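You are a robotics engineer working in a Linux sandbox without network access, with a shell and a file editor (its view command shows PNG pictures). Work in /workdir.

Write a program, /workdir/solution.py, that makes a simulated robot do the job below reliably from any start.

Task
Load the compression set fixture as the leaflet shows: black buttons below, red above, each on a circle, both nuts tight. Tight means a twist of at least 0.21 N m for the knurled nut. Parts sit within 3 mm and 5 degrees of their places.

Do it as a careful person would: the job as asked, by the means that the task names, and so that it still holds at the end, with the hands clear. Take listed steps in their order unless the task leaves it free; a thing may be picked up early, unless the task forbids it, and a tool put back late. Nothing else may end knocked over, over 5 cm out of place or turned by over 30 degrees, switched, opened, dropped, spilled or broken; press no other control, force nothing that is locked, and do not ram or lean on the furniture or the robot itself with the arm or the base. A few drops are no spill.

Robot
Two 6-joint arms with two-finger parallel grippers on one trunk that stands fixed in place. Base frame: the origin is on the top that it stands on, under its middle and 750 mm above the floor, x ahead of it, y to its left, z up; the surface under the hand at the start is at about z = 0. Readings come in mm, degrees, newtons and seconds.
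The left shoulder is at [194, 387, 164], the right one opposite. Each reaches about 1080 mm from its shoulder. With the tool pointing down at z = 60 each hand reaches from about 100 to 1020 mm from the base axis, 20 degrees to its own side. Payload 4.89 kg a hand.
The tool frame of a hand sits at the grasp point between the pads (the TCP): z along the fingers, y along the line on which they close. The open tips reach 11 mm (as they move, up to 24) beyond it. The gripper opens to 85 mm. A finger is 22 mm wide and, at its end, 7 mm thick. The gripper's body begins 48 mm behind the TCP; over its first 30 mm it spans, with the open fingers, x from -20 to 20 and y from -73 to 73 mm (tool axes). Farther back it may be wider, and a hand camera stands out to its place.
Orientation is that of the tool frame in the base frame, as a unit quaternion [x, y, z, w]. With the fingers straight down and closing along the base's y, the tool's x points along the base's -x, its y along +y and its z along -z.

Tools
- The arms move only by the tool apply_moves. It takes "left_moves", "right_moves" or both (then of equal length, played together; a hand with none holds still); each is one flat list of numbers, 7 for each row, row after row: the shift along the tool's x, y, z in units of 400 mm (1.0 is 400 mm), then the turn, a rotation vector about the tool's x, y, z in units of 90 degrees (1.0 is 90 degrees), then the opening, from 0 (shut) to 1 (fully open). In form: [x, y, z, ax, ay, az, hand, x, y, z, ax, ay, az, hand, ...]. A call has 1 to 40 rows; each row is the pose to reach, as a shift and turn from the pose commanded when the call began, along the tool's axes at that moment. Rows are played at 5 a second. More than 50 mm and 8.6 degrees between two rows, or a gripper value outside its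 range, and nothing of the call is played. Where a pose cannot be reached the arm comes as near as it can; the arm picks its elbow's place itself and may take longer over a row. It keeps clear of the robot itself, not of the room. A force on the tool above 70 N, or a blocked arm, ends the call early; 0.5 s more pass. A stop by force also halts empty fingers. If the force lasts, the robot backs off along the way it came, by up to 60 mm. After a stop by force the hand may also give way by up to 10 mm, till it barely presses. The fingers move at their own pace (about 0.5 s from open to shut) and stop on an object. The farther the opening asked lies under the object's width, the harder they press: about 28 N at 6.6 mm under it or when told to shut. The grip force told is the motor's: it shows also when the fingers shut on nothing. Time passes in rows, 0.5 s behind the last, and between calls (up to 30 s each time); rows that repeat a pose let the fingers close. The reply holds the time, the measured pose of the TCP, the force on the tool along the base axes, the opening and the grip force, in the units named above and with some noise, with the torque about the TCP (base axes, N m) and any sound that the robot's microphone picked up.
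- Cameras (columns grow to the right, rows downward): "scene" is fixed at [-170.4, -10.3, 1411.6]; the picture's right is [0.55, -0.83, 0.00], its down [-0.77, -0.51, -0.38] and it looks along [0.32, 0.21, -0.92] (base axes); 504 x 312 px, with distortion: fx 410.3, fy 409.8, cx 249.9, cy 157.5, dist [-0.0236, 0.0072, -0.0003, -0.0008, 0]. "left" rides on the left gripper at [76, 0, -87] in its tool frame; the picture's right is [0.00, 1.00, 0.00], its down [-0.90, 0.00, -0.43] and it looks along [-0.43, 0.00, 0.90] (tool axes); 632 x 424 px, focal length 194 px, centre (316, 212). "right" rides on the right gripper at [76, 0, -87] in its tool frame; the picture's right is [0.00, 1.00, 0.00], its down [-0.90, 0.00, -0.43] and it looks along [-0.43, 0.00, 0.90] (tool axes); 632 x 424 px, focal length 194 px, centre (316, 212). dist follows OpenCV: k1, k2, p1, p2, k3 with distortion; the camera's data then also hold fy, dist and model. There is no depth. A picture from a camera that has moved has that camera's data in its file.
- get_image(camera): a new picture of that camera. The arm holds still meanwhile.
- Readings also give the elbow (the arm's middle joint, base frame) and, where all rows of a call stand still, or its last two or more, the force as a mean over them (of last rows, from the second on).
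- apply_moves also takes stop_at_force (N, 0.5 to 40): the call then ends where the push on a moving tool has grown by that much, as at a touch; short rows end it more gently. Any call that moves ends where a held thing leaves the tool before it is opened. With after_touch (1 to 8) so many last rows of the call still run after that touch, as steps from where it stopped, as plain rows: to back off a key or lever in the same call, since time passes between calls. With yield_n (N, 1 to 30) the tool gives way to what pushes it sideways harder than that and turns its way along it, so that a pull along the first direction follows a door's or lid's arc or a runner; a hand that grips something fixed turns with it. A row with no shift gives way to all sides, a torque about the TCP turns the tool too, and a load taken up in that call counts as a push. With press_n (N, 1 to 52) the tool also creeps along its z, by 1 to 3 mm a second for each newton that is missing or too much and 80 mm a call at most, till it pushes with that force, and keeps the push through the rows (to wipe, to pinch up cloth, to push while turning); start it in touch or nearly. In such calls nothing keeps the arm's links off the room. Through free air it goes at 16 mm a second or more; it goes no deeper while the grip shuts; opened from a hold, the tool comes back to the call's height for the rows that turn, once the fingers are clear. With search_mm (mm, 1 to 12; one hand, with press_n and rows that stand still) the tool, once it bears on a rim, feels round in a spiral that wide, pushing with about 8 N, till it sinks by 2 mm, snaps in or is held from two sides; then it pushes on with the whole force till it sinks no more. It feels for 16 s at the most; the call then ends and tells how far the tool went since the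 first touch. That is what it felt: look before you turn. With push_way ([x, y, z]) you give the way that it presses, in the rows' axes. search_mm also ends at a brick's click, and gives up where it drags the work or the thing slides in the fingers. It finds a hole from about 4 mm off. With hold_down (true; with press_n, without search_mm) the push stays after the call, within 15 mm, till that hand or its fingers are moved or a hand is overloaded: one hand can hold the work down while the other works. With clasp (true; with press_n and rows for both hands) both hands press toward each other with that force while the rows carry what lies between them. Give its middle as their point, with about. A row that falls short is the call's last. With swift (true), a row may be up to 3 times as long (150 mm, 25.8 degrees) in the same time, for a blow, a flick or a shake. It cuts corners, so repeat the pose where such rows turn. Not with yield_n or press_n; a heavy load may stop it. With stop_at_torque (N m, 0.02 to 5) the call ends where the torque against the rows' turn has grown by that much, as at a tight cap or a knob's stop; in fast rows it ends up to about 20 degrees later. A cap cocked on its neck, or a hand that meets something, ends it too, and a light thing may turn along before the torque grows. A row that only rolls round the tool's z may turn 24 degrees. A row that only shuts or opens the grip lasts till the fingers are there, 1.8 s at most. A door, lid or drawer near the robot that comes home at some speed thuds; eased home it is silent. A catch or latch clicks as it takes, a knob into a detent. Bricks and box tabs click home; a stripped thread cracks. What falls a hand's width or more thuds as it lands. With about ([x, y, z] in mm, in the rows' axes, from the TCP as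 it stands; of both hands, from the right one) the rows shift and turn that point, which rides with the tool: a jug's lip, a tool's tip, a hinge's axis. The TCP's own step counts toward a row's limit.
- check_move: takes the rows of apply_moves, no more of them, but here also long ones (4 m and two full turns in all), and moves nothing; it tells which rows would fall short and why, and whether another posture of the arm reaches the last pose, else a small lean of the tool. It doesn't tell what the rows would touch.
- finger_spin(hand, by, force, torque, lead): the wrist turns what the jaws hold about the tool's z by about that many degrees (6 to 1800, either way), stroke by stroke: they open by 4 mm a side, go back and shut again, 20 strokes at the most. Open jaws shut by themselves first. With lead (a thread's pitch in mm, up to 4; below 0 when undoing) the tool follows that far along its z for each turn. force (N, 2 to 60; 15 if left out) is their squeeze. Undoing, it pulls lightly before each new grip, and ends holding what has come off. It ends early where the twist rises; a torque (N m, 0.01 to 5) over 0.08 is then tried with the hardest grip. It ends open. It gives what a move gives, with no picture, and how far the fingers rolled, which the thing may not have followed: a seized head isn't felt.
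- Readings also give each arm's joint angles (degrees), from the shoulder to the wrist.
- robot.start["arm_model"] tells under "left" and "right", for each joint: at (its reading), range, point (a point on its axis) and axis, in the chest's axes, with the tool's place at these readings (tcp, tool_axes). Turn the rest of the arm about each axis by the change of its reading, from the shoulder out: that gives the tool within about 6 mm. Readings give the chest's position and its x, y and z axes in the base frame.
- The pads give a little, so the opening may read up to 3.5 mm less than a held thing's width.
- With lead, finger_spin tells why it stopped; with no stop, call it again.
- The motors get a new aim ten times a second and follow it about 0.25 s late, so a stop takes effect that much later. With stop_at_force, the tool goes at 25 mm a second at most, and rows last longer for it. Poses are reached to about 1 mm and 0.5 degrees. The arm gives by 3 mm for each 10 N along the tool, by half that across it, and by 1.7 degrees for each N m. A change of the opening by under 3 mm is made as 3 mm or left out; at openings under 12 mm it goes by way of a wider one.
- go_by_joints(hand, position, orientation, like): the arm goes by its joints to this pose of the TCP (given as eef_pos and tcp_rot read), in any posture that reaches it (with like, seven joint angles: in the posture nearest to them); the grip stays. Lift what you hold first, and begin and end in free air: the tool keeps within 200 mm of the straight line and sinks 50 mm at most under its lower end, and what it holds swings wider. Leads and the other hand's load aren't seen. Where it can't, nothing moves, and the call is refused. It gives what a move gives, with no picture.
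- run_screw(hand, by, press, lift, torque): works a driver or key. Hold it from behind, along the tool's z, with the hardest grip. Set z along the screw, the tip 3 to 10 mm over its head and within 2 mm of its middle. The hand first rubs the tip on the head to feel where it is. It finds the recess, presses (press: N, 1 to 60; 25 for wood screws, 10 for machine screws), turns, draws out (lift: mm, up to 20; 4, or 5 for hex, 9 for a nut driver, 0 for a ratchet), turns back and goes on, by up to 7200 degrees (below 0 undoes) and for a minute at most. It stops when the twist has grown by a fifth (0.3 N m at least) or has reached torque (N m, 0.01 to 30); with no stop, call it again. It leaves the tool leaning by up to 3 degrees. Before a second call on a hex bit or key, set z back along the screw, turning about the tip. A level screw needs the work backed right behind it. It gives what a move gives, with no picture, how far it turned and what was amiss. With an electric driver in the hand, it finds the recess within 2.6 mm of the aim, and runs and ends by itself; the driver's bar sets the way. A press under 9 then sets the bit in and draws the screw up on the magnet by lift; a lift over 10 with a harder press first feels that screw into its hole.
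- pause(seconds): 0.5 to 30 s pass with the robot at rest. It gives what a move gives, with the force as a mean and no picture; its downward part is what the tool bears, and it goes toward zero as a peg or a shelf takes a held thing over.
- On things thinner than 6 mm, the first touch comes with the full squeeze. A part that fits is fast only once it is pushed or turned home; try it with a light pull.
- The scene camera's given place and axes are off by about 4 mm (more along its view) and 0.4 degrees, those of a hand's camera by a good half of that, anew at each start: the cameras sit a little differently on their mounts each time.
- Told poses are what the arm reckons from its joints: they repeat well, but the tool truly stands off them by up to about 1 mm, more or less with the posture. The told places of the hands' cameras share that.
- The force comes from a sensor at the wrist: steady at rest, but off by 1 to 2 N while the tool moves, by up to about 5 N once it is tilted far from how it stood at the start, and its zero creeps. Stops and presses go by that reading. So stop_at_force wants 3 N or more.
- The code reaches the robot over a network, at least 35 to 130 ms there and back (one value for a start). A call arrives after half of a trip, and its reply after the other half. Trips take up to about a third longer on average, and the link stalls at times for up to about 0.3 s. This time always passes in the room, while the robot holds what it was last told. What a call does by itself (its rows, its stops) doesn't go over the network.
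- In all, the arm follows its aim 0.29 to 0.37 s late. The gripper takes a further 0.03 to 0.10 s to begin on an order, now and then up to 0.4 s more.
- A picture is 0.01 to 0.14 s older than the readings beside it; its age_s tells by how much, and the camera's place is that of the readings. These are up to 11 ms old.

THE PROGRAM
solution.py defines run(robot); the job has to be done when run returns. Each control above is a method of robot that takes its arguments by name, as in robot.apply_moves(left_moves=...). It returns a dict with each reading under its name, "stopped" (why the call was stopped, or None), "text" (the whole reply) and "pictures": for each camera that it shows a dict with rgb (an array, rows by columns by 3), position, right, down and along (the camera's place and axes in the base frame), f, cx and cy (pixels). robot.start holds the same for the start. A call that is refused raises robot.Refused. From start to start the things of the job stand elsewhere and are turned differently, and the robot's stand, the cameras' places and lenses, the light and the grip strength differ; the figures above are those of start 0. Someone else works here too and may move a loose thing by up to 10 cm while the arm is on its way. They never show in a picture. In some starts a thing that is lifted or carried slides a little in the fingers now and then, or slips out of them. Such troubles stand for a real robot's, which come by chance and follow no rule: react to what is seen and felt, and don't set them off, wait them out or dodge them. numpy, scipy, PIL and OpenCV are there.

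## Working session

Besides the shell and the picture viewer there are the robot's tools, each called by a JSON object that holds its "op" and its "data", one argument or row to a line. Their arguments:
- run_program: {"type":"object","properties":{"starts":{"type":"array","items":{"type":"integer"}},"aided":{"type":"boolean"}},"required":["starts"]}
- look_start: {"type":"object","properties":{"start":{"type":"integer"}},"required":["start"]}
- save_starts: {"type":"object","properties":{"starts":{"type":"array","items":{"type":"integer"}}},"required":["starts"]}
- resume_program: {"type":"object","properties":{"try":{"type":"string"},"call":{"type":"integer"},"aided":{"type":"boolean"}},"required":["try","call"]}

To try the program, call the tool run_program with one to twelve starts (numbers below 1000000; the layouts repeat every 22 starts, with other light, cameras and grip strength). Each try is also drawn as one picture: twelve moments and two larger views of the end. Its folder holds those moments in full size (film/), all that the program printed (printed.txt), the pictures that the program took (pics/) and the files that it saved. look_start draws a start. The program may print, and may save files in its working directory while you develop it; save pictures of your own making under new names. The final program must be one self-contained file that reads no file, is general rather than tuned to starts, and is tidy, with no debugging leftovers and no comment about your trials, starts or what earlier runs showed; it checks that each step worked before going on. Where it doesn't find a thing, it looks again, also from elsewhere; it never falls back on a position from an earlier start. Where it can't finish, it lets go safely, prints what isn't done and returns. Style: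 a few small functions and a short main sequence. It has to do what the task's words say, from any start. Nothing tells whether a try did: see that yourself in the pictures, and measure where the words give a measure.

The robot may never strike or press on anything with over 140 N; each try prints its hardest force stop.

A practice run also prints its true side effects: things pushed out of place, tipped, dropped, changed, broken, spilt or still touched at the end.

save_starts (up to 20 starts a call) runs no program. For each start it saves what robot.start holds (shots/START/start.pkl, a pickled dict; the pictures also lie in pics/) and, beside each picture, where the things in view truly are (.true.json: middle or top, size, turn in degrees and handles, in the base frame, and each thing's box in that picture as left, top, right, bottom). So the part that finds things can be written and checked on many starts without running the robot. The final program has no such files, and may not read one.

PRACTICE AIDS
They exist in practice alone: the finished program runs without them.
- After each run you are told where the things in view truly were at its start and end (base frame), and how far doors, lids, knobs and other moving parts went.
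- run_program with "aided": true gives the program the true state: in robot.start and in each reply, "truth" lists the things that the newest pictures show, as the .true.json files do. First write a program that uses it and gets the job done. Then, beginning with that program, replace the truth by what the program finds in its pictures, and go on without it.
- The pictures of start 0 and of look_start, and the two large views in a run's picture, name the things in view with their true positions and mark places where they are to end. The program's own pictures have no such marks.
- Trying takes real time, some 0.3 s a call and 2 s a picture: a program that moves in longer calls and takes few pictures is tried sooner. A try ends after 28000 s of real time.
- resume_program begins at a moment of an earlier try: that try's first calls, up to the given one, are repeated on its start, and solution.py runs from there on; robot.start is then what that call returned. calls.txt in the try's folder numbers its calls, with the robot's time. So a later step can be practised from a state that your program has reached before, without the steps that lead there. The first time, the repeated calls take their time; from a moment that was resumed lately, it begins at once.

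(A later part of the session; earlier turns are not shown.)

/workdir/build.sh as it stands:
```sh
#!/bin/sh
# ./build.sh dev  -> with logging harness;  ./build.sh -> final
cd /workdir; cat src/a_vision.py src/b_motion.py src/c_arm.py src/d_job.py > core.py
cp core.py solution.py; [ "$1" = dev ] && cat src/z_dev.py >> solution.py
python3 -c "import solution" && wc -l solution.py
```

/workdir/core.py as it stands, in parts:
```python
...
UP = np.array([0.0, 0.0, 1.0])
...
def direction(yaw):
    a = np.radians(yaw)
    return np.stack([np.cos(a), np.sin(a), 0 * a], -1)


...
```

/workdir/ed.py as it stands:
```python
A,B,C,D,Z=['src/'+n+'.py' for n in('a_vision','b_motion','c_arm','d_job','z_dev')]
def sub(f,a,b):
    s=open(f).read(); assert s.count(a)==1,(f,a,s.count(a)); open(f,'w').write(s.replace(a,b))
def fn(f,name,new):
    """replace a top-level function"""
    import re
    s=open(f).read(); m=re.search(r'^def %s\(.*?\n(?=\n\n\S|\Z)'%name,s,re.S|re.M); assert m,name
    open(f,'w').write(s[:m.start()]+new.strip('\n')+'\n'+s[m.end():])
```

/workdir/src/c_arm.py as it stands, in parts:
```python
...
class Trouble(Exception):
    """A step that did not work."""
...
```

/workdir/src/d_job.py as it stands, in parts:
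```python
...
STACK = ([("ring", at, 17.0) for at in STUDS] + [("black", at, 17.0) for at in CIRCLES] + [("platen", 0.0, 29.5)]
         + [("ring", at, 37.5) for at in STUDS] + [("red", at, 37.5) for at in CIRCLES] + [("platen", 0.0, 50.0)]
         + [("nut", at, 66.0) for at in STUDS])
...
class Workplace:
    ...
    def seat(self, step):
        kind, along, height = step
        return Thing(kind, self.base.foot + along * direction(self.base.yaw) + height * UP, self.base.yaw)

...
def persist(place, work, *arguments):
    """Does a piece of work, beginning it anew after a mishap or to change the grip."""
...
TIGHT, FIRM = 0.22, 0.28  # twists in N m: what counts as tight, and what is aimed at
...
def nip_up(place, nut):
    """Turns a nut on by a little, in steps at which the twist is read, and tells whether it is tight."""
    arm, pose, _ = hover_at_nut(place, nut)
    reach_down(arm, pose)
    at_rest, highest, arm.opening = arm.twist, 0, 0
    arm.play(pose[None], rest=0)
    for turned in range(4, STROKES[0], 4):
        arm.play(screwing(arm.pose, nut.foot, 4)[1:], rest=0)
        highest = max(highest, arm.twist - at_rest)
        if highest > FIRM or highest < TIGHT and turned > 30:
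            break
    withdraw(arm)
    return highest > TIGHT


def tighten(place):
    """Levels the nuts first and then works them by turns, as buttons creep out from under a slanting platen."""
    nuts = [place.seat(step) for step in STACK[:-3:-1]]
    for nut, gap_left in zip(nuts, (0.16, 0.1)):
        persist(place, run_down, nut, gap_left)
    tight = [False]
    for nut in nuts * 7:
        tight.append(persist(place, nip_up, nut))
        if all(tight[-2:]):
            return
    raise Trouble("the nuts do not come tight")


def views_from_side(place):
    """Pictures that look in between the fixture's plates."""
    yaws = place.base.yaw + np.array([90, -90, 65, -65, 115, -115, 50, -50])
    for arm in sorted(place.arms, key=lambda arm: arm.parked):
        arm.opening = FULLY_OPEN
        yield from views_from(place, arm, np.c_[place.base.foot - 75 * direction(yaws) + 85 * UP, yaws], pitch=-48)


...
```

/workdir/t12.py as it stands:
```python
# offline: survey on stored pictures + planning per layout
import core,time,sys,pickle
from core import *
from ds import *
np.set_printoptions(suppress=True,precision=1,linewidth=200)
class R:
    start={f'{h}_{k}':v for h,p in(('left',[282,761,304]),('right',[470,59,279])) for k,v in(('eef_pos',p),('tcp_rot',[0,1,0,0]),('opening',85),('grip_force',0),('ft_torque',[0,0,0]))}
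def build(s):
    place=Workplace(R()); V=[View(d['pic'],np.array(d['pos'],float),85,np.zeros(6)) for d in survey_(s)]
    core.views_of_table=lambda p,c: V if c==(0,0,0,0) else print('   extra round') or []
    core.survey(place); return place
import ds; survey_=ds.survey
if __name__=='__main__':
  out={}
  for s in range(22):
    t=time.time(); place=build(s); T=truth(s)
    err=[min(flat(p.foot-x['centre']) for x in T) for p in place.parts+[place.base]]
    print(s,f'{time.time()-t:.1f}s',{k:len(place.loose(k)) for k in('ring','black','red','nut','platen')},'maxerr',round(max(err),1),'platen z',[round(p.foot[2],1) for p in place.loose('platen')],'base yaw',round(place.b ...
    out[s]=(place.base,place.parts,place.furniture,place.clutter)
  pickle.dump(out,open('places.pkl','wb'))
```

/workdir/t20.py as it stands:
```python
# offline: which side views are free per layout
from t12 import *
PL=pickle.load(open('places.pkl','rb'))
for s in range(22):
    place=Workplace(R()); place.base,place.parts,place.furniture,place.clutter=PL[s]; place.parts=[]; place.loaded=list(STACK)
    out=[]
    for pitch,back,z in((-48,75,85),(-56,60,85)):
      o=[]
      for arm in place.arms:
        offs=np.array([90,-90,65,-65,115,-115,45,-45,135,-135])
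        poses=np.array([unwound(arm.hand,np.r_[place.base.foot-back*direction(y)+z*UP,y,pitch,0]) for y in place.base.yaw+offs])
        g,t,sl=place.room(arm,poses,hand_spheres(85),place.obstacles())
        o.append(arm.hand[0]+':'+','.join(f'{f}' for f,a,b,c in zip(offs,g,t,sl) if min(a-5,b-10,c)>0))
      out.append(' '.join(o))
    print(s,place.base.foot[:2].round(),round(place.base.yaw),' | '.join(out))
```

```bash
cd /workdir
python3 - <<'E'
from ed import *
sub(D,'''    """Turns a nut on by a little, in steps at which the twist is read, and tells whether it is tight."""''','''    """Turns a nut on by a little in the hardest grip, step by step; gives the highest twist that it bore."""''')
sub(D,"    return highest > TIGHT\n","    return highest\n")
fn(D,'tighten','''
def tighten(place):
    """Levels the nuts first and then works them by turns, as buttons creep out from under a slanting platen."""
    nuts = [place.seat(step) for step in STACK[:-3:-1]]
    for nut, gap_left in zip(nuts, (0.16, 0.1)):
        persist(place, run_down, nut, gap_left)
    twists = [0, 0]
    for _ in range(20):
        twist = persist(place, nip_up, nuts[0])
        if min(twist, twists[1]) > TIGHT:
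            return
        if twist > min(twists[0], TIGHT) - 0.09:
            nuts, twists = nuts[::-1], [twists[1], twist]
        else:  # this nut has sprung back, which slackens the other too, and it has to catch up
            twists[1] = 0
    raise Trouble("the nuts do not come tight")
''')
sub(D,"place.base.foot - 75 * direction(yaws) + 85 * UP","place.base.foot - 65 * direction(yaws) + 100 * UP")
E
./build.sh dev; sed -i 's/((-48,75,85),(-56,60,85))/((-48,65,100),)/; s/45,-45,135,-135/50,-50/' t20.py; python3 t20.py
```

```text
1379 solution.py
0 [289. 244.] 90 l:-65 r:90,-90,65,-65
1 [212. 368.] 109 l: r:65
2 [291. 246.] 90 l:-65 r:90,-90,65,-65
3 [292. 347.] 90 l:65 r:65,-65
4 [287. 344.] 90 l: r:-65
5 [335. 340.] 89 l:65 r:65,-65
6 [309. 326.] 145 l:90,-90,-65,115 r:-90,-65,-115
7 [307. 402.] -155 l:-90,-65,-115 r:-90,-65,-115
8 [135. 192.] -167 l:-90 r:-90,-65
9 [293. 196.] 93 l:-65,115 r:90,-90,65,-65,115,-115
10 [290. 247.] 90 l:-65 r:90,-90,65,-65
11 [250. 276.] 191 l:-90,-65,-115 r:-90,-65,-115
12 [152.  71.] 88 l:90,115 r:90,65,115,-115
13 [295. 372.] 105 l: r:65,-65
14 [292. 345.] 90 l: r:-65
15 [244. 205.] 96 l:-65,115 r:90,-90,65,-65,115,-115
16 [287. 241.] 90 l:-65 r:90,-90,65,-65
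17 [306. 357.] 84 l:65 r:65,-65
18 [290. 345.] 90 l:65 r:65,-65
19 [289. 343.] 90 l:65 r:65,-65
20 [290. 345.] 90 l:65 r:65,-65
21 [291. 243.] 90 l:-65 r:90,-90,65,-65
```

```bash
cd /workdir && ls && cat build.sh && wc -l src/*.py
```

```text
a.txt
b.txt
build.sh
core.py
ds.py
ed.py
exp_a.py
exp_b.py
exp_c.py
exp_d.py
exp_e.py
exp_f.py
exp_head.py
exp_head2.py
exp_nut.py
exp_probe.py
lay.py
lg.py
lib0.py
m1.py
mont.py
pics
places.pkl
rp.py
runs
shots
sm.py
solution.py
src
src_old1
src_old2
src_old3
src_old4
src_old5
start0
t1.py
t10.py
t11.py
t12.py
t12.txt
t13.py
t14.py
t15.py
t16.py
t17.py
t18.py
t19.py
t2.py
t20.py
t21.py
t3.py
t4.py
t5.py
t6.py
t7.py
t8.py
t9.py
tn.py
tr.py
tw.py
v
xb.sh
#!/bin/sh
# ./build.sh dev  -> with logging harness;  ./build.sh -> final
cd /workdir; cat src/a_vision.py src/b_motion.py src/c_arm.py src/d_job.py > core.py
cp core.py solution.py; [ "$1" = dev ] && cat src/z_dev.py >> solution.py
python3 -c "import solution" && wc -l solution.py
  352 src/a_vision.py
  146 src/b_motion.py
   97 src/c_arm.py
  702 src/d_job.py
   82 src/z_dev.py
 1379 total
```

```bash
cd /workdir && cat src/d_job.py
```

```text
# ---------------------------------------------------------------- the workplace

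# The leaflet's order: each part's kind, its place along the base and the height of its underside.
STACK = ([("ring", at, 17.0) for at in STUDS] + [("black", at, 17.0) for at in CIRCLES] + [("platen", 0.0, 29.5)]
         + [("ring", at, 37.5) for at in STUDS] + [("red", at, 37.5) for at in CIRCLES] + [("platen", 0.0, 50.0)]
         + [("nut", at, 66.0) for at in STUDS])
PARK = {"left": (-351, 669, 430, 165, 0, 0), "right": (437, -286, 400, 0, 0, 0)}
LOOKOUTS = {"left": [(390, 450, 220, 0), (380, 620, 220, 0), (170, 660, 220, 60)],
            "right": [(530, 80, 330, 0), (350, 20, 220, 0), (190, 60, 220, 0), (200, 240, 220, 0), (370, 290, 220, 0)]}
LOOKOUT_CHANGES = [(0, 0, 0, 0), (30, 50, -50, 50), (30, -50, -50, -50)]
LOOK_DISTANCE = 80.0


class Workplace:
    """The two arms and all that is known to stand on the table."""

    def __init__(self, robot):
        self.arms = [Arm(robot, hand) for hand in ARM_FOOT]
        self.parts, self.loaded, self.base, self.bumps = [], [], None, 0
        self.tries = Counter()  # how often each arm and lean was tried for the step in hand
        self.furniture = [Thing("leaflet", np.array([440.0, y, 0])) for y in (-400, 0, 400, 800)]
        self.clutter = np.full(TABLE.shape[:2], 99.0)

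    def other(self, arm):
        return self.arms[arm is self.arms[0]]

    def working_arm(self):
        return min(self.arms, key=lambda arm: arm.parked)

    def seat(self, step):
        kind, along, height = step
        return Thing(kind, self.base.foot + along * direction(self.base.yaw) + height * UP, self.base.yaw)

    def fixture(self):
        steps = [("base", 0, 0)] + [("stud", at, 0) for at in STUDS] + self.loaded
        return [self.seat(step) for step in steps] if self.base else []

    def deck(self):
        """The fixture's uppermost plate."""
        return [thing for thing in self.fixture() if thing.kind in LENGTH][-1]

    def obstacles(self):
        return self.parts + self.furniture + self.fixture()

    def loose(self, kind):
        return [part for part in self.parts if part.kind == kind]

    def missing(self):
        return [step for step in STACK if step not in self.loaded]

    def lacks(self, kind):
        return len(self.loose(kind)) < sum(step[0] == kind for step in self.missing())

    def distance(self, points, things):
        cells = np.moveaxis(points[..., :2] - TABLE[0, 0, :2], -1, 0) / TABLE_STEP
        clutter = outside(ndimage.map_coordinates(self.clutter, cells, order=1, cval=99) - 2, points[..., 2] - 28)
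        return np.min([clutter] + [distance_to(thing, points) for thing in things], 0)

    def room(self, arm, poses, spheres, things):
        """For each pose, the least gap between arm and things, the hand's gap to the robot, and the slack in reach."""
        links, _, roll, slack = posture(arm.hand, poses)
        hand = carried(poses, spheres)
        both = np.concatenate([links, hand], 1)
        gap = np.min(self.distance(both[..., :3], things) - both[..., 3], 1)
        trunk = np.min(distance_to_trunk(hand[..., :3]) - hand[..., 3], 1)
        upper_arm = np.linalg.norm(hand[:, :, None, :3] - links[:, None, :7, :3], axis=3).min(2) - hand[..., 3] - 82
        return gap, np.minimum(trunk, upper_arm.min(1)), np.where(abs(roll) < 168, slack, -1)


def routes(place, arm, goal):
    """Free ways to the goal pose, best first."""
    start, things, found = arm.pose, place.obstacles(), []
    hub = ARM_FOOT[arm.hand] + {"left": [270, 10, 0], "right": [240, 540, 0]}[arm.hand]
    for height in (125, 220, 340):
        first, last = (np.r_[pose[:2], max(height, pose[2]), pose[3:]] for pose in (start, goal))
        turned_first, turned_last = np.r_[first[:3], goal[3:]], np.r_[last[:3], start[3:]]
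        via = np.r_[hub[:2], height]
        for middle in ([], [turned_first], [turned_last], [np.r_[via, start[3:]], np.r_[via, goal[3:]]]):
            stops = [start, first, *middle, last, goal]
            legs = [arc(arm.hand, a, b) for a, b in zip(stops, stops[1:]) if np.abs(a - b).max() > 3]
            path = np.vstack(legs + [goal])
            gap, trunk, slack = place.room(arm, np.vstack([path, (path[1:] + path[:-1]) / 2]), arm.spheres(), things)
            wound = np.abs([unwound(arm.hand, pose) - pose for pose in path[::3]]).max() > 90
            if min(gap.min(), trunk.min(), slack.min()) > 0 and not wound:
                found.append((len(path) + 30 * np.exp(-gap.min() / 8) + 90 * np.exp(-trunk.min() / 15), path))
    return [path for _, path in sorted(found, key=lambda route: route[0])]


def way(place, arm, goal, onward=()):
    """The best path to the goal from which the arm can also go onward, if there is one."""
    return next((path for path in routes(place, arm, goal)[:3] if arm.can_follow(path, onward)), None)


def follow(place, arm, path):
    """Takes the arm along the path; where it meets something, it backs off."""
    arm.parked, behind = False, np.vstack([arm.pose, arm.pose, path[:-2]])
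    if arm.play(path):
        place.bumps += 1
        arm.go(behind[np.linalg.norm(path - arm.pose, axis=1).argmin()])
    if np.linalg.norm(arm.pose[:3] - path[-1, :3]) > 8:
        raise Trouble("the arm was stopped on its way")


def travel(place, arm, goal):
    """Takes the arm to the goal, and tells whether there was a way."""
    path = way(place, arm, goal)
    if path is not None:
        follow(place, arm, path)
    return path is not None


def park(place, arm):
    """Takes the arm out of the other one's way, and tells whether it could."""
    arm.parked = arm.parked or travel(place, arm, np.array(PARK[arm.hand], float))
    return arm.parked


# ---------------------------------------------------------------- finding things

def views_from(place, arm, lookouts, pitch=0):
    """Pictures from those of the lookouts (x, y, z and yaw) that the arm reaches."""
    for lookout in lookouts:
        if park(place, place.other(arm)) and travel(place, arm, unwound(arm.hand, np.r_[lookout, pitch, 0])):
            yield arm.look()


def views_of_table(place, change):
    for arm in sorted(place.arms, key=lambda arm: arm.parked):
        arm.opening = FULLY_OPEN
        yield from views_from(place, arm, np.add(LOOKOUTS[arm.hand], change))


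def views_of(place, arm, spot):
    """Pictures of a spot: from where the hand is, then from other sides."""
    yield arm.look()
    yaws = arm.pose[3] + np.array([90, -90, 0, 180, 45, -45])
    yield from views_from(place, arm, np.c_[spot * [1, 1, 0] + 45 * direction(yaws) + 120 * UP, yaws])


def survey(place):
    """Finds the base, the parts and whatever else stands on the table."""
    views = []
    for change in LOOKOUT_CHANGES:
        views += views_of_table(place, change)
        plates = merge([plate for view in views for plate in find_plates(view)], 25)
        bases = [Thing("base", plate.foot * [1, 1, 0], plate.yaw) for plate in plates if plate.kind == "base"]
        place.parts = [Thing("platen", np.r_[plate.foot[:2], HEIGHT["rest"]], plate.yaw)
                       for plate in plates if plate.kind == "platen"]
        if bases and not place.lacks("platen"):
            break
    if not bases:
        raise Trouble("the fixture's base was not found")
    place.base = bases[0]
    if direction(place.base.yaw) @ from_nearer_foot(place.base) > 0:
        place.base.yaw += 180  # the stud by the robot comes last, as an arm's shoulder may not pass over its nut
    place.furniture = find_leaflets(views) + [Thing("rest", part.foot * [1, 1, 0], part.yaw) for part in place.parts]
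    place.parts += [part for part in merge([p for view in views for p in find_rounds(view)], 16) if is_loose(place, part)]
    place.clutter = find_clutter(views, place.parts)


def calibrate(place, arm):
    """Finds the camera's true mount by looking at the base, or else at a platen, from all round."""
    for plate in [place.base] + place.loose("platen"):
        heading = posture(arm.hand, np.r_[plate.top, 0, 0, 0][None])[1][0]
        turns = ((0, 200), (-135, 125), (-45, 125), (45, 125), (135, 125), (135, 200))
        views = list(views_from(place, arm, [np.r_[plate.foot[:2], z, heading + roll] for roll, z in turns]))
        result = len(views) > 2 and adjust_camera(views, plate)
        if result:
            arm.mount = result[0]
            place.base = result[1] if plate is place.base else place.base
            return


def is_loose(place, part):
    """Whether a round part could stand as it was seen, on the table or on a plate, and is not yet loaded."""
    others = [thing for thing in place.obstacles() if thing.kind in LENGTH or thing.kind == "leaflet"] + place.fixture()
    borne = part.foot[2] == 0 or any(distance_to(thing, part.foot - UP) < 0 for thing in others)
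    return borne and all(distance_to(thing, part.foot + 9 * UP) > 8 for thing in others)


def notice(place, view):
    """Brings the loose parts up to date with a picture; gives those that it shows."""
    levels = {0.0} | {round(plate.top[2], 1) for plate in [place.deck()] + place.loose("platen") if view.shows(plate.top)}
    seen = [part for z in levels for part in find_rounds(view, z) if is_loose(place, part)]
    seen += [plate for plate in find_plates(view, 15.0) if plate.kind == "platen" and flat(plate.foot - place.base.foot) > 40]
    seen = merge([part for part in seen if flat(part.foot - view.eye) < max(view.eye[2], 185)], 16)
    place.parts = seen + [old for old in place.parts if all(flat(old.foot - new.foot) > 16 for new in seen)]
    return seen


def search(place, kind):
    """Looks round the hand, then over the whole table, till no part of the kind is lacking."""
    arm = place.working_arm()
    nearby = views_of(place, arm, arm.pose[:3])
    for view in chain(nearby, *(views_of_table(place, change) for change in LOOKOUT_CHANGES)):
        notice(place, view)
        if not place.lacks(kind):
            return


def see_fixture(place, view):
    """Takes the base's place from the circles or the two rings on its uppermost plate, if the picture shows them."""
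    z = place.deck().top[2]
    fits = [fit_circles(view, np.r_[plate.foot[:2], z], turn(plate.yaw * UP))
            for plate in find_plates(view, z) if abs(plate.top[2] - z) < 2.5]
    rings = [part.foot for part in find_rounds(view, z) if part.kind == "ring"]
    marks = [(middle, axes[:, 0]) for middle, axes, _ in fits]
    marks += [((a + b) / 2, a - b) for a, b in combinations(rings, 2) if abs(flat(a - b) - 2 * STUDS[1]) < 2.5]
    for middle, along in marks[:1]:
        place.base = Thing("base", middle * [1, 1, 0], place.base.yaw + wrap(bearing(along) - place.base.yaw, 180))
    return bool(marks)


def see_held_platen(arm):
    """Finds how a platen lies in the hand; it may have slid down or tipped."""
    if arm.held.kind != "platen":
        return
    view, axes = arm.look(), arm.axes @ arm.held_axes
    top = arm.foot_of_held() + HEIGHT["platen"] * axes[:, 2]
    fits = [fit_circles(view, top - slide * UP, axes, 5, 5, (7, 5, 3, 2.5, 2.5)) for slide in (0, 4, 8, 12)]
    top, axes, support = max(fits, key=lambda fit: fit[2])
    if support > 0.55:
        arm.held_foot, arm.held_axes = (top - HEIGHT["platen"] * axes[:, 2] - arm.pose[:3]) @ arm.axes, arm.axes.T @ axes


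# ---------------------------------------------------------------- picking

UPRIGHT = (0, 0)
LEANS = [(pitch, 0) for pitch in range(-36, 49, 12)]
STROKES = np.arange(45, 151, 15)  # how far the hand may turn a nut before it grips anew
PLATEN_END = 70.0  # where a platen is held to be slid, from its middle
SLIDE = 12.0  # how far down a part may have slid in the fingers


def lean_of(pose):
    return tuple(12 * np.round(pose[4:] / 12))


def grasp_pose(part, yaw, lean, tips=1.5):
    """The pose at which the shut fingers hold the part where it stands, their tips so far above its underside."""
    pose = np.r_[part.foot, yaw, lean]
    axes, pitch = tool_axes(pose), np.radians(lean[0])
    end = tips + PAD_HALF_WIDTH * abs(np.sin(pitch))
    towards_corner = np.clip(15 * pitch, -8, 8) * np.cos(pitch) * direction(yaw)
    return shifted(pose, end * UP - towards_corner - fingertip(WIDTH[part.kind] - 2) * axes[:, 2])


def stances(place, arm, part, lean):
    """Costs and poses at which the arm could hold the part where it stands, best first."""
    yaws = part.yaw + np.arange(0, 360, 180 if part.kind == "platen" else 15)
    poses = np.array([unwound(arm.hand, grasp_pose(part, yaw, lean)) for yaw in yaws])
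    above = [np.array([backed_off(pose, back) for pose in poses]) for back in (0, 15, 35, 55, LOOK_DISTANCE)]
    things = [t for t in place.obstacles() if t.kind == "leaflet"
              or t.top[2] > part.foot[2] + 3 and (t.kind != part.kind or flat(t.foot - part.foot) > 8)]
    gap, trunk, slack = np.min([place.room(arm, p, hand_spheres(WIDTH[part.kind] + JAW_PLAY), things) for p in above], 0)
    cost = (8 * np.exp(-gap / 4) + 23 * np.exp(-trunk / 12) + 3 * np.exp(-slack / 10) + 1.5 * max(lean[0] / 12, -lean[0] / 8) ** 1.5
            + (posture(arm.hand, poses)[2] / 130) ** 2 + abs(poses[:, 3] - arm.pose[3]) / 400
            + 3 * arm.parked + place.tries[arm, lean] ** 2)
    free = np.flatnonzero((gap > 1) & (trunk > 0) & (slack > 0))
    return [(cost[i], poses[i]) for i in free[np.argsort(cost[free])]]


def best_stroke(ways, pose):
    """Cost and angle of the best clockwise turn from the pose that stays among the free stances."""
    costs = {round((pose[3] - free[3]) / 15): cost for cost, free in ways}
    return min((max(costs.get(i, np.inf) for i in range(angle // 15 + 1)) + 600 / angle, angle) for angle in STROKES)


def seat_stances(place, arm, seat, lean):
    """The stances at a seat; at a nut's, the hand needs room to turn."""
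    ways = stances(place, arm, seat, lean)
    if seat.kind == "nut":
        ways = [(cost, pose) for _, pose in ways if (cost := best_stroke(ways, pose)[0]) < np.inf]
    return sorted(ways, key=lambda way: way[0])


def approach(place, arm, poses, rise):
    """The first of the poses that the arm reaches from rise above, and the path to a look's distance before it."""
    for pose in poses if park(place, place.other(arm)) else []:
        start = backed_off(pose, LOOK_DISTANCE)
        onward = with_margin([start, shifted(pose, rise * UP), shifted(pose, -3 * UP)])
        path = [] if np.abs(start - arm.pose).max() < 5 else way(place, arm, start, onward)
        if path is not None:
            return pose, path
    return None, []


def hover(place, arm, poses, rise=0.0):
    """Takes the arm to a look's distance before one of the poses; gives that pose, or None."""
    pose, path = approach(place, arm, poses, rise)
    if len(path):
        follow(place, arm, path)
    return pose


def rise_over(seat):
    """From how far above its seat a part is lowered."""
    return SLIDE + (10 if seat.kind in BUTTONS else HEIGHT["stud"] - seat.foot[2])


def reaches(place, seat, arm, lean):
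< truncated lines 304-351 >
...90])), key=lambda across: across @ from_nearer_foot(platen))
    arm.go(shifted(arm.pose, shift), step=5, stop_at_force=20)
    arm.release()
    place.parts.append(platen.moved(shift))
    place.furniture += [thing.moved(shift) for thing in place.furniture if thing.kind == "rest"]


def fetch(place, step):
    """Picks up a part for the step; gives the arm that holds it and the hand's lean."""
    if place.lacks(step[0]):
        search(place, step[0])
    arm, pose, part, off_centre, direct = choose_grip(place, step)
    part, lean = look_closely(place, arm, part), lean_of(pose)
    yaw = pose[3] + wrap(part.yaw - pose[3], 180) if part.kind == "platen" else pose[3]
    on_rest = part.kind == "platen" and part.foot[2] > HEIGHT["rest"] - 3
    pose = grasp_pose(part.moved(off_centre), yaw, lean, tips=-5 if on_rest and direct else 1.5)
    if hover(place, arm, [pose]) is None:
        raise Trouble(f"a {part.kind} cannot be reached")
    place.parts.remove(part)
    reach_down(arm, pose)
    arm.grip(part)
    if off_centre.any():
        draw_out(place, arm)
        raise Trouble("a platen lies too near the robot to be lifted")
    arm.go(backed_off(pose, LOOK_DISTANCE))
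    return arm, lean


# ---------------------------------------------------------------- placing

PECKS = np.vstack([np.zeros((3, 3)), 1.2 * direction(np.arange(0, 360, 60)), 2.4 * direction(np.arange(0, 360, 40))])


def pose_for(arm, seat, pose):
    """The pose near the given one that stands the held part on the seat."""
    yaw = bearing((tool_axes(pose) @ arm.held_axes)[:, 0])
    yaw += wrap(seat.yaw - yaw, 180) if seat.kind == "platen" else 0
    axes = turn(yaw * UP) @ arm.held_axes.T
    return pose_of(arm.hand, seat.foot - axes @ arm.held_foot, axes)


def pecks(arm, pose):
    """Lowers the held part on a stud's end again and again, round about the pose; yields how far it sank."""
    height = SLIDE
    for offset in PECKS:
        arm.go(shifted(pose, offset + height * UP))
        for _ in range(2):
            if not arm.go(shifted(pose, offset - 6 * UP), step=1, stop_at_force=6):
                break
        sunk = pose[2] - arm.pose[2]
        height = max(-sunk, 0) + 3
        yield sunk


def lower(arm, pose):
    """Lowers the held part till it rests on something, at about the pose."""
    arm.go(shifted(pose, SLIDE * UP), step=4, stop_at_force=8)
    for _ in range(3):
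        if not arm.go(shifted(pose, -4 * UP), step=1.5, stop_at_force=5):
            raise Trouble(f"a {arm.held.kind} found nothing to rest on")
        if arm.pose[2] < pose[2] + 1.5:
            return
    if arm.pose[2] > pose[2] + SLIDE + 3:
        raise Trouble(f"a {arm.held.kind} does not go down")


def set_down(arm, pose):
    arm.go(shifted(pose, (SLIDE + 10) * UP))
    lower(arm, pose)


def thread_on(arm, seat, pose):
    """Feels the held ring or platen on to the studs and lowers it."""
    if not any(sunk > 3.5 for sunk in pecks(arm, shifted(pose, (HEIGHT["stud"] - seat.foot[2]) * UP))):
        raise Trouble(f"a {seat.kind} does not go on its stud")
    lower(arm, np.r_[arm.pose[:2], pose[2:]])


def stroke_angle(place, arm, nut, pose):
    """How far the hand can turn the nut in one stroke from the pose."""
    _, planned = best_stroke(stances(place, arm, nut, lean_of(pose)), pose)
    for angle in STROKES[STROKES <= planned][::-1]:
        path = screwing(pose, nut.foot, angle)
        if all(map(arm.can_follow, with_margin([*path, backed_off(path[-1], LOOK_DISTANCE)]))):
            return int(angle)
    place.tries[arm, lean_of(pose)] += 5
    raise Trouble("there is no room to turn a nut")


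def start_nut(place, arm, seat, pose):
    """Turns the held nut on its stud under light pressure, till it holds against a pull."""
    angle = stroke_angle(place, arm, seat, pose)
    for _ in pecks(arm, shifted(pose, (HEIGHT["stud"] - seat.foot[2]) * UP)):
        arm.play(screwing(arm.pose, arm.foot_of_held(), angle), press_n=4, push_way=(-UP @ arm.axes).tolist())
        if arm.go(shifted(arm.pose, 8 * UP), step=1, stop_at_force=9):
            return
    raise Trouble("a nut does not take its thread")


def withdraw(arm):
    arm.release()
    arm.go(backed_off(arm.pose, np.clip(170 - arm.pose[2], 0, LOOK_DISTANCE)))


def hover_at_seat(place, arm, step, lean):
    seat = place.seat(step)
    poses = [pose_for(arm, seat, pose) for _, pose in seat_stances(place, arm, seat, lean)]
    pose = hover(place, arm, poses, rise_over(seat))
    if pose is None:
        place.tries[arm, lean] += 5
        raise Trouble(f"the seat of a {seat.kind} cannot be reached")
    return pose


def inspect(place, arm, steps):
    """Looks at the fixture anew; those of the steps' buttons that it does not see on their circles are missing."""
    buttons, fixture_seen = dict.fromkeys(steps), False
    for view in views_of(place, arm, place.deck().top):
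        fixture_seen = see_fixture(place, view) or fixture_seen
        buttons = {step: seen or fit_round(view, step[0], place.seat(step).foot) for step, seen in buttons.items()}
        if fixture_seen and all(buttons.values()):
            break
    for step, seen in buttons.items():
        if not seen or flat(seen.foot - place.seat(step).foot) > 2:
            place.loaded.remove(step)
            raise Trouble(f"a {step[0]} button is off its circle")


def deliver(place, step, arm, lean):
    """Puts the held part on its seat, as the fixture now stands, and checks that it sits there."""
    kind = step[0]
    hover_at_seat(place, arm, step, lean)
    any(see_fixture(place, view) for view in islice(views_of(place, arm, place.deck().top), 3 if kind == "platen" else 7))
    pose, seat = hover_at_seat(place, arm, step, lean), place.seat(step)
    if kind in BUTTONS:
        set_down(arm, pose)
    elif kind == "nut":
        start_nut(place, arm, seat, pose)
    else:
        see_held_platen(arm)
        thread_on(arm, seat, pose_for(arm, seat, pose))
    withdraw(arm)
    place.loaded.append(step)
    inspect(place, arm, [step for step in place.loaded if step[0] == kind and kind in BUTTONS])


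def free_spots(place, kind):
    """Places on the table, between the arms, with room for a part and the fingers; score is that room."""
    cells = TABLE[::5, ::5].reshape(-1, 3)
    cells = cells[(flat(cells - ARM_FOOT["left"]) > 275) & (flat(cells - ARM_FOOT["right"]) < 880)
                  & (abs(cells[:, 0] - 290) < 140) & (cells[:, 1] > -40)]
    for yaw in range(0, 180, 15) if kind == "platen" else [0]:
        spine = np.linspace(-1, 1, 9)[:, None, None] * direction(yaw) * (LENGTH.get(kind, WIDTH[kind]) - WIDTH[kind] / 2) / 2
        rooms = place.distance(cells + spine + UP, place.obstacles()).min(0) - WIDTH[kind] / 2
        yield from (Thing(kind, cell, yaw, room) for cell, room in zip(cells, rooms) if room > 12)


def set_aside(place, arm):
    """Puts the held part where the other arm reaches it too, or else back where it was."""
    part, lean = arm.held, lean_of(arm.pose)
    tips_clear = part.kind != "platen" or arm.held_foot[2] > fingertip(arm.gap)
    spots = sorted(free_spots(place, part.kind), key=lambda spot: flat(spot.foot - arm.pose[:3]) / 20 - min(spot.score, 45))
    shared = (spot for spot in spots[:80] if tips_clear and stances(place, place.other(arm), spot, UPRIGHT)
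              and stances(place, arm, spot, lean))
    for spot in chain(islice(shared, 8), [part]):
        poses = [pose_for(arm, spot, pose) for _, pose in stances(place, arm, spot, lean)[:3]]
        pose = hover(place, arm, poses, rise=SLIDE + 10)
        if pose is not None:
            see_held_platen(arm)
            set_down(arm, pose_for(arm, spot, pose))
            withdraw(arm)
            place.parts.append(spot)
            return
    raise Trouble(f"there is no free spot for a {part.kind}")


def regroup(place):
    """After a step that failed: lifts the hand clear, empties it and takes a fresh look."""
    arm = place.working_arm()
    if arm.held and not arm.go(shifted(arm.pose, max(125 - arm.pose[2], 0) * UP), step=5, stop_at_force=25):
        set_aside(place, arm)
    else:
        withdraw(arm)
    notice(place, arm.look())


def persist(place, work, *arguments):
    """Does a piece of work, beginning it anew after a mishap or to change the grip."""
    place.tries.clear()
    for tries_left in reversed(range(8)):
        try:
            return work(place, *arguments)
        except Trouble:
            if not tries_left or place.bumps > 1:
                raise
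        try:
            regroup(place)
        except Trouble:
            regroup(place)


def load_next(place):
    step = place.missing()[0]
    deliver(place, step, *fetch(place, step))


# ---------------------------------------------------------------- tightening

TIGHT, FIRM = 0.22, 0.28  # twists in N m: what counts as tight, and what is aimed at


def hover_at_nut(place, nut):
    """Brings a hand before a nut on its stud; gives the arm, its pose for a grip and how far it may turn."""
    plans = [(ways, arm) for arm in place.arms for lean in LEANS if (ways := seat_stances(place, arm, nut, lean))]
    for ways, arm in sorted(plans, key=lambda plan: plan[0][0][0]):
        arm.opening = WIDTH["nut"] + JAW_PLAY
        pose = hover(place, arm, [pose for _, pose in ways[:8]])
        if pose is not None:
            place.tries[arm, lean_of(pose)] += 1
            nut.foot = (fit_round(arm.look(), "nut", nut.foot) or nut).foot
            pose = grasp_pose(nut, pose[3], lean_of(pose), tips=3)
            return arm, pose, stroke_angle(place, arm, nut, shifted(pose, (place.deck().top[2] - nut.foot[2] - 2) * UP))
    raise Trouble("a nut cannot be reached")


def feel(arm, pose):
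    """The height at which the shut fingertips meet something, at about the pose."""
    opening, arm.opening = arm.opening, 0
    arm.go(shifted(pose, 14 * UP))
    touched = [arm.go(shifted(pose, -6 * UP), step=step, stop_at_force=5) for step in (2.5, 1)]
    height = tip_corner(arm.pose)[2]
    arm.go(shifted(pose, 20 * UP))
    arm.set_jaws(opening)
    if not touched[-1]:
        raise Trouble("the fingers found nothing to touch")
    return height


def feel_platen(place, arm, nut, pose):
    """Feels the upper platen's height beside a nut, with the hand turned as for the pose, and comes back."""
    middle = place.deck().top
    spots = [Thing("nut", middle + share * (nut.foot - middle) * [1, 1, 0], nut.yaw) for share in (0.5, 0.35, 0)]
    touches = [on_tips(spot.foot, free) for spot in spots for _, free in stances(place, arm, spot, lean_of(pose))]
    touch = hover(place, arm, sorted(touches, key=lambda touch: abs(touch[3] - pose[3]) // 10)[:8])
    if touch is not None:
        height = feel(arm, touch)
        if hover(place, arm, [pose]) is not None:
            return height
    place.tries[arm, lean_of(pose)] += 5
    raise Trouble("the upper platen cannot be reached")


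def turn_nut(arm, nut, pose, by, stroke):
    reach_down(arm, pose)
    for angle in np.diff(np.r_[0:by:stroke, by]):
        path = screwing(pose, nut.foot, angle)
        arm.stroke(path)
        pose[2] = path[-1, 2]
    arm.go(backed_off(pose, 35))


def run_down(place, nut, gap_left):
    """Turns a nut down till the fingertips feel that it stands gap_left above the platen."""
    arm, pose, stroke = hover_at_nut(place, nut)
    platen, seated = feel_platen(place, arm, nut, pose), place.deck().top[2]
    for _ in range(9):
        gap = feel(arm, on_tips(np.r_[nut.foot[:2], seated + HEIGHT["nut"]], pose)) - HEIGHT["nut"] - platen
        nut.foot[2] = seated + gap
        if gap < gap_left + 0.08:
            return withdraw(arm)
        by = (0.75 * (gap - gap_left) + 0.05) / PITCH * 360
        turn_nut(arm, nut, grasp_pose(nut, pose[3], lean_of(pose), tips=5), by, stroke)
    raise Trouble("a nut does not run down its thread")


def nip_up(place, nut):
    """Turns a nut on by a little in the hardest grip, step by step; gives the highest twist that it bore."""
    arm, pose, _ = hover_at_nut(place, nut)
    reach_down(arm, pose)
    at_rest, highest, arm.opening = arm.twist, 0, 0
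    arm.play(pose[None], rest=0)
    for turned in range(4, STROKES[0], 4):
        arm.play(screwing(arm.pose, nut.foot, 4)[1:], rest=0)
        highest = max(highest, arm.twist - at_rest)
        if highest > FIRM or highest < TIGHT and turned > 30:
            break
    withdraw(arm)
    return highest


def tighten(place):
    """Levels the nuts first and then works them by turns, as buttons creep out from under a slanting platen."""
    nuts = [place.seat(step) for step in STACK[:-3:-1]]
    for nut, gap_left in zip(nuts, (0.16, 0.1)):
        persist(place, run_down, nut, gap_left)
    twists = [0, 0]
    for _ in range(20):
        twist = persist(place, nip_up, nuts[0])
        if min(twist, twists[1]) > TIGHT:
            return
        if twist > min(twists[0], TIGHT) - 0.09:
            nuts, twists = nuts[::-1], [twists[1], twist]
        else:  # this nut has sprung back, which slackens the other too, and it has to catch up
            twists[1] = 0
    raise Trouble("the nuts do not come tight")


def views_from_side(place):
    """Pictures that look in between the fixture's plates."""
    yaws = place.base.yaw + np.array([90, -90, 65, -65, 115, -115, 50, -50])
    for arm in sorted(place.arms, key=lambda arm: arm.parked):
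        arm.opening = FULLY_OPEN
        yield from views_from(place, arm, np.c_[place.base.foot - 65 * direction(yaws) + 100 * UP, yaws], pitch=-48)


def check_buttons(place):
    """Sees to it that no button has crept away from the others while the nuts were turned."""
    inspect(place, place.working_arm(), [])
    buttons = [thing for thing in place.fixture() if thing.kind in BUTTONS]
    looks = ([creep(view, button) for button in buttons] for view in islice(views_from_side(place), 3))
    kept = any(flat(shifts - np.median(shifts, 0)).max() < 3 for shifts in looks)
    park(place, place.working_arm())
    if not kept:
        raise Trouble("the buttons are not all seen on their circles")


# ---------------------------------------------------------------- the job

def stand_back(place):
    """Sets down whatever is still held and takes the hands away."""
    arm = place.working_arm()
    if arm.held:
        arm.go(np.r_[arm.pose[:2], 15, arm.pose[3:]], step=3, stop_at_force=6)
    withdraw(arm)
    if not park(place, arm):
        travel(place, arm, shifted(arm.pose, [40, 0, 100]))


def run(robot):
    place = Workplace(robot)
    try:
        survey(place)
        for arm in reversed(place.arms):
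            calibrate(place, arm)
        while place.missing():
            persist(place, load_next)
        tighten(place)
        check_buttons(place)
    except Trouble as trouble:
        print(f"Not finished, with {len(place.loaded)} of {len(STACK)} parts on the fixture: {trouble}.")
    with suppress(Trouble):
        stand_back(place)
```

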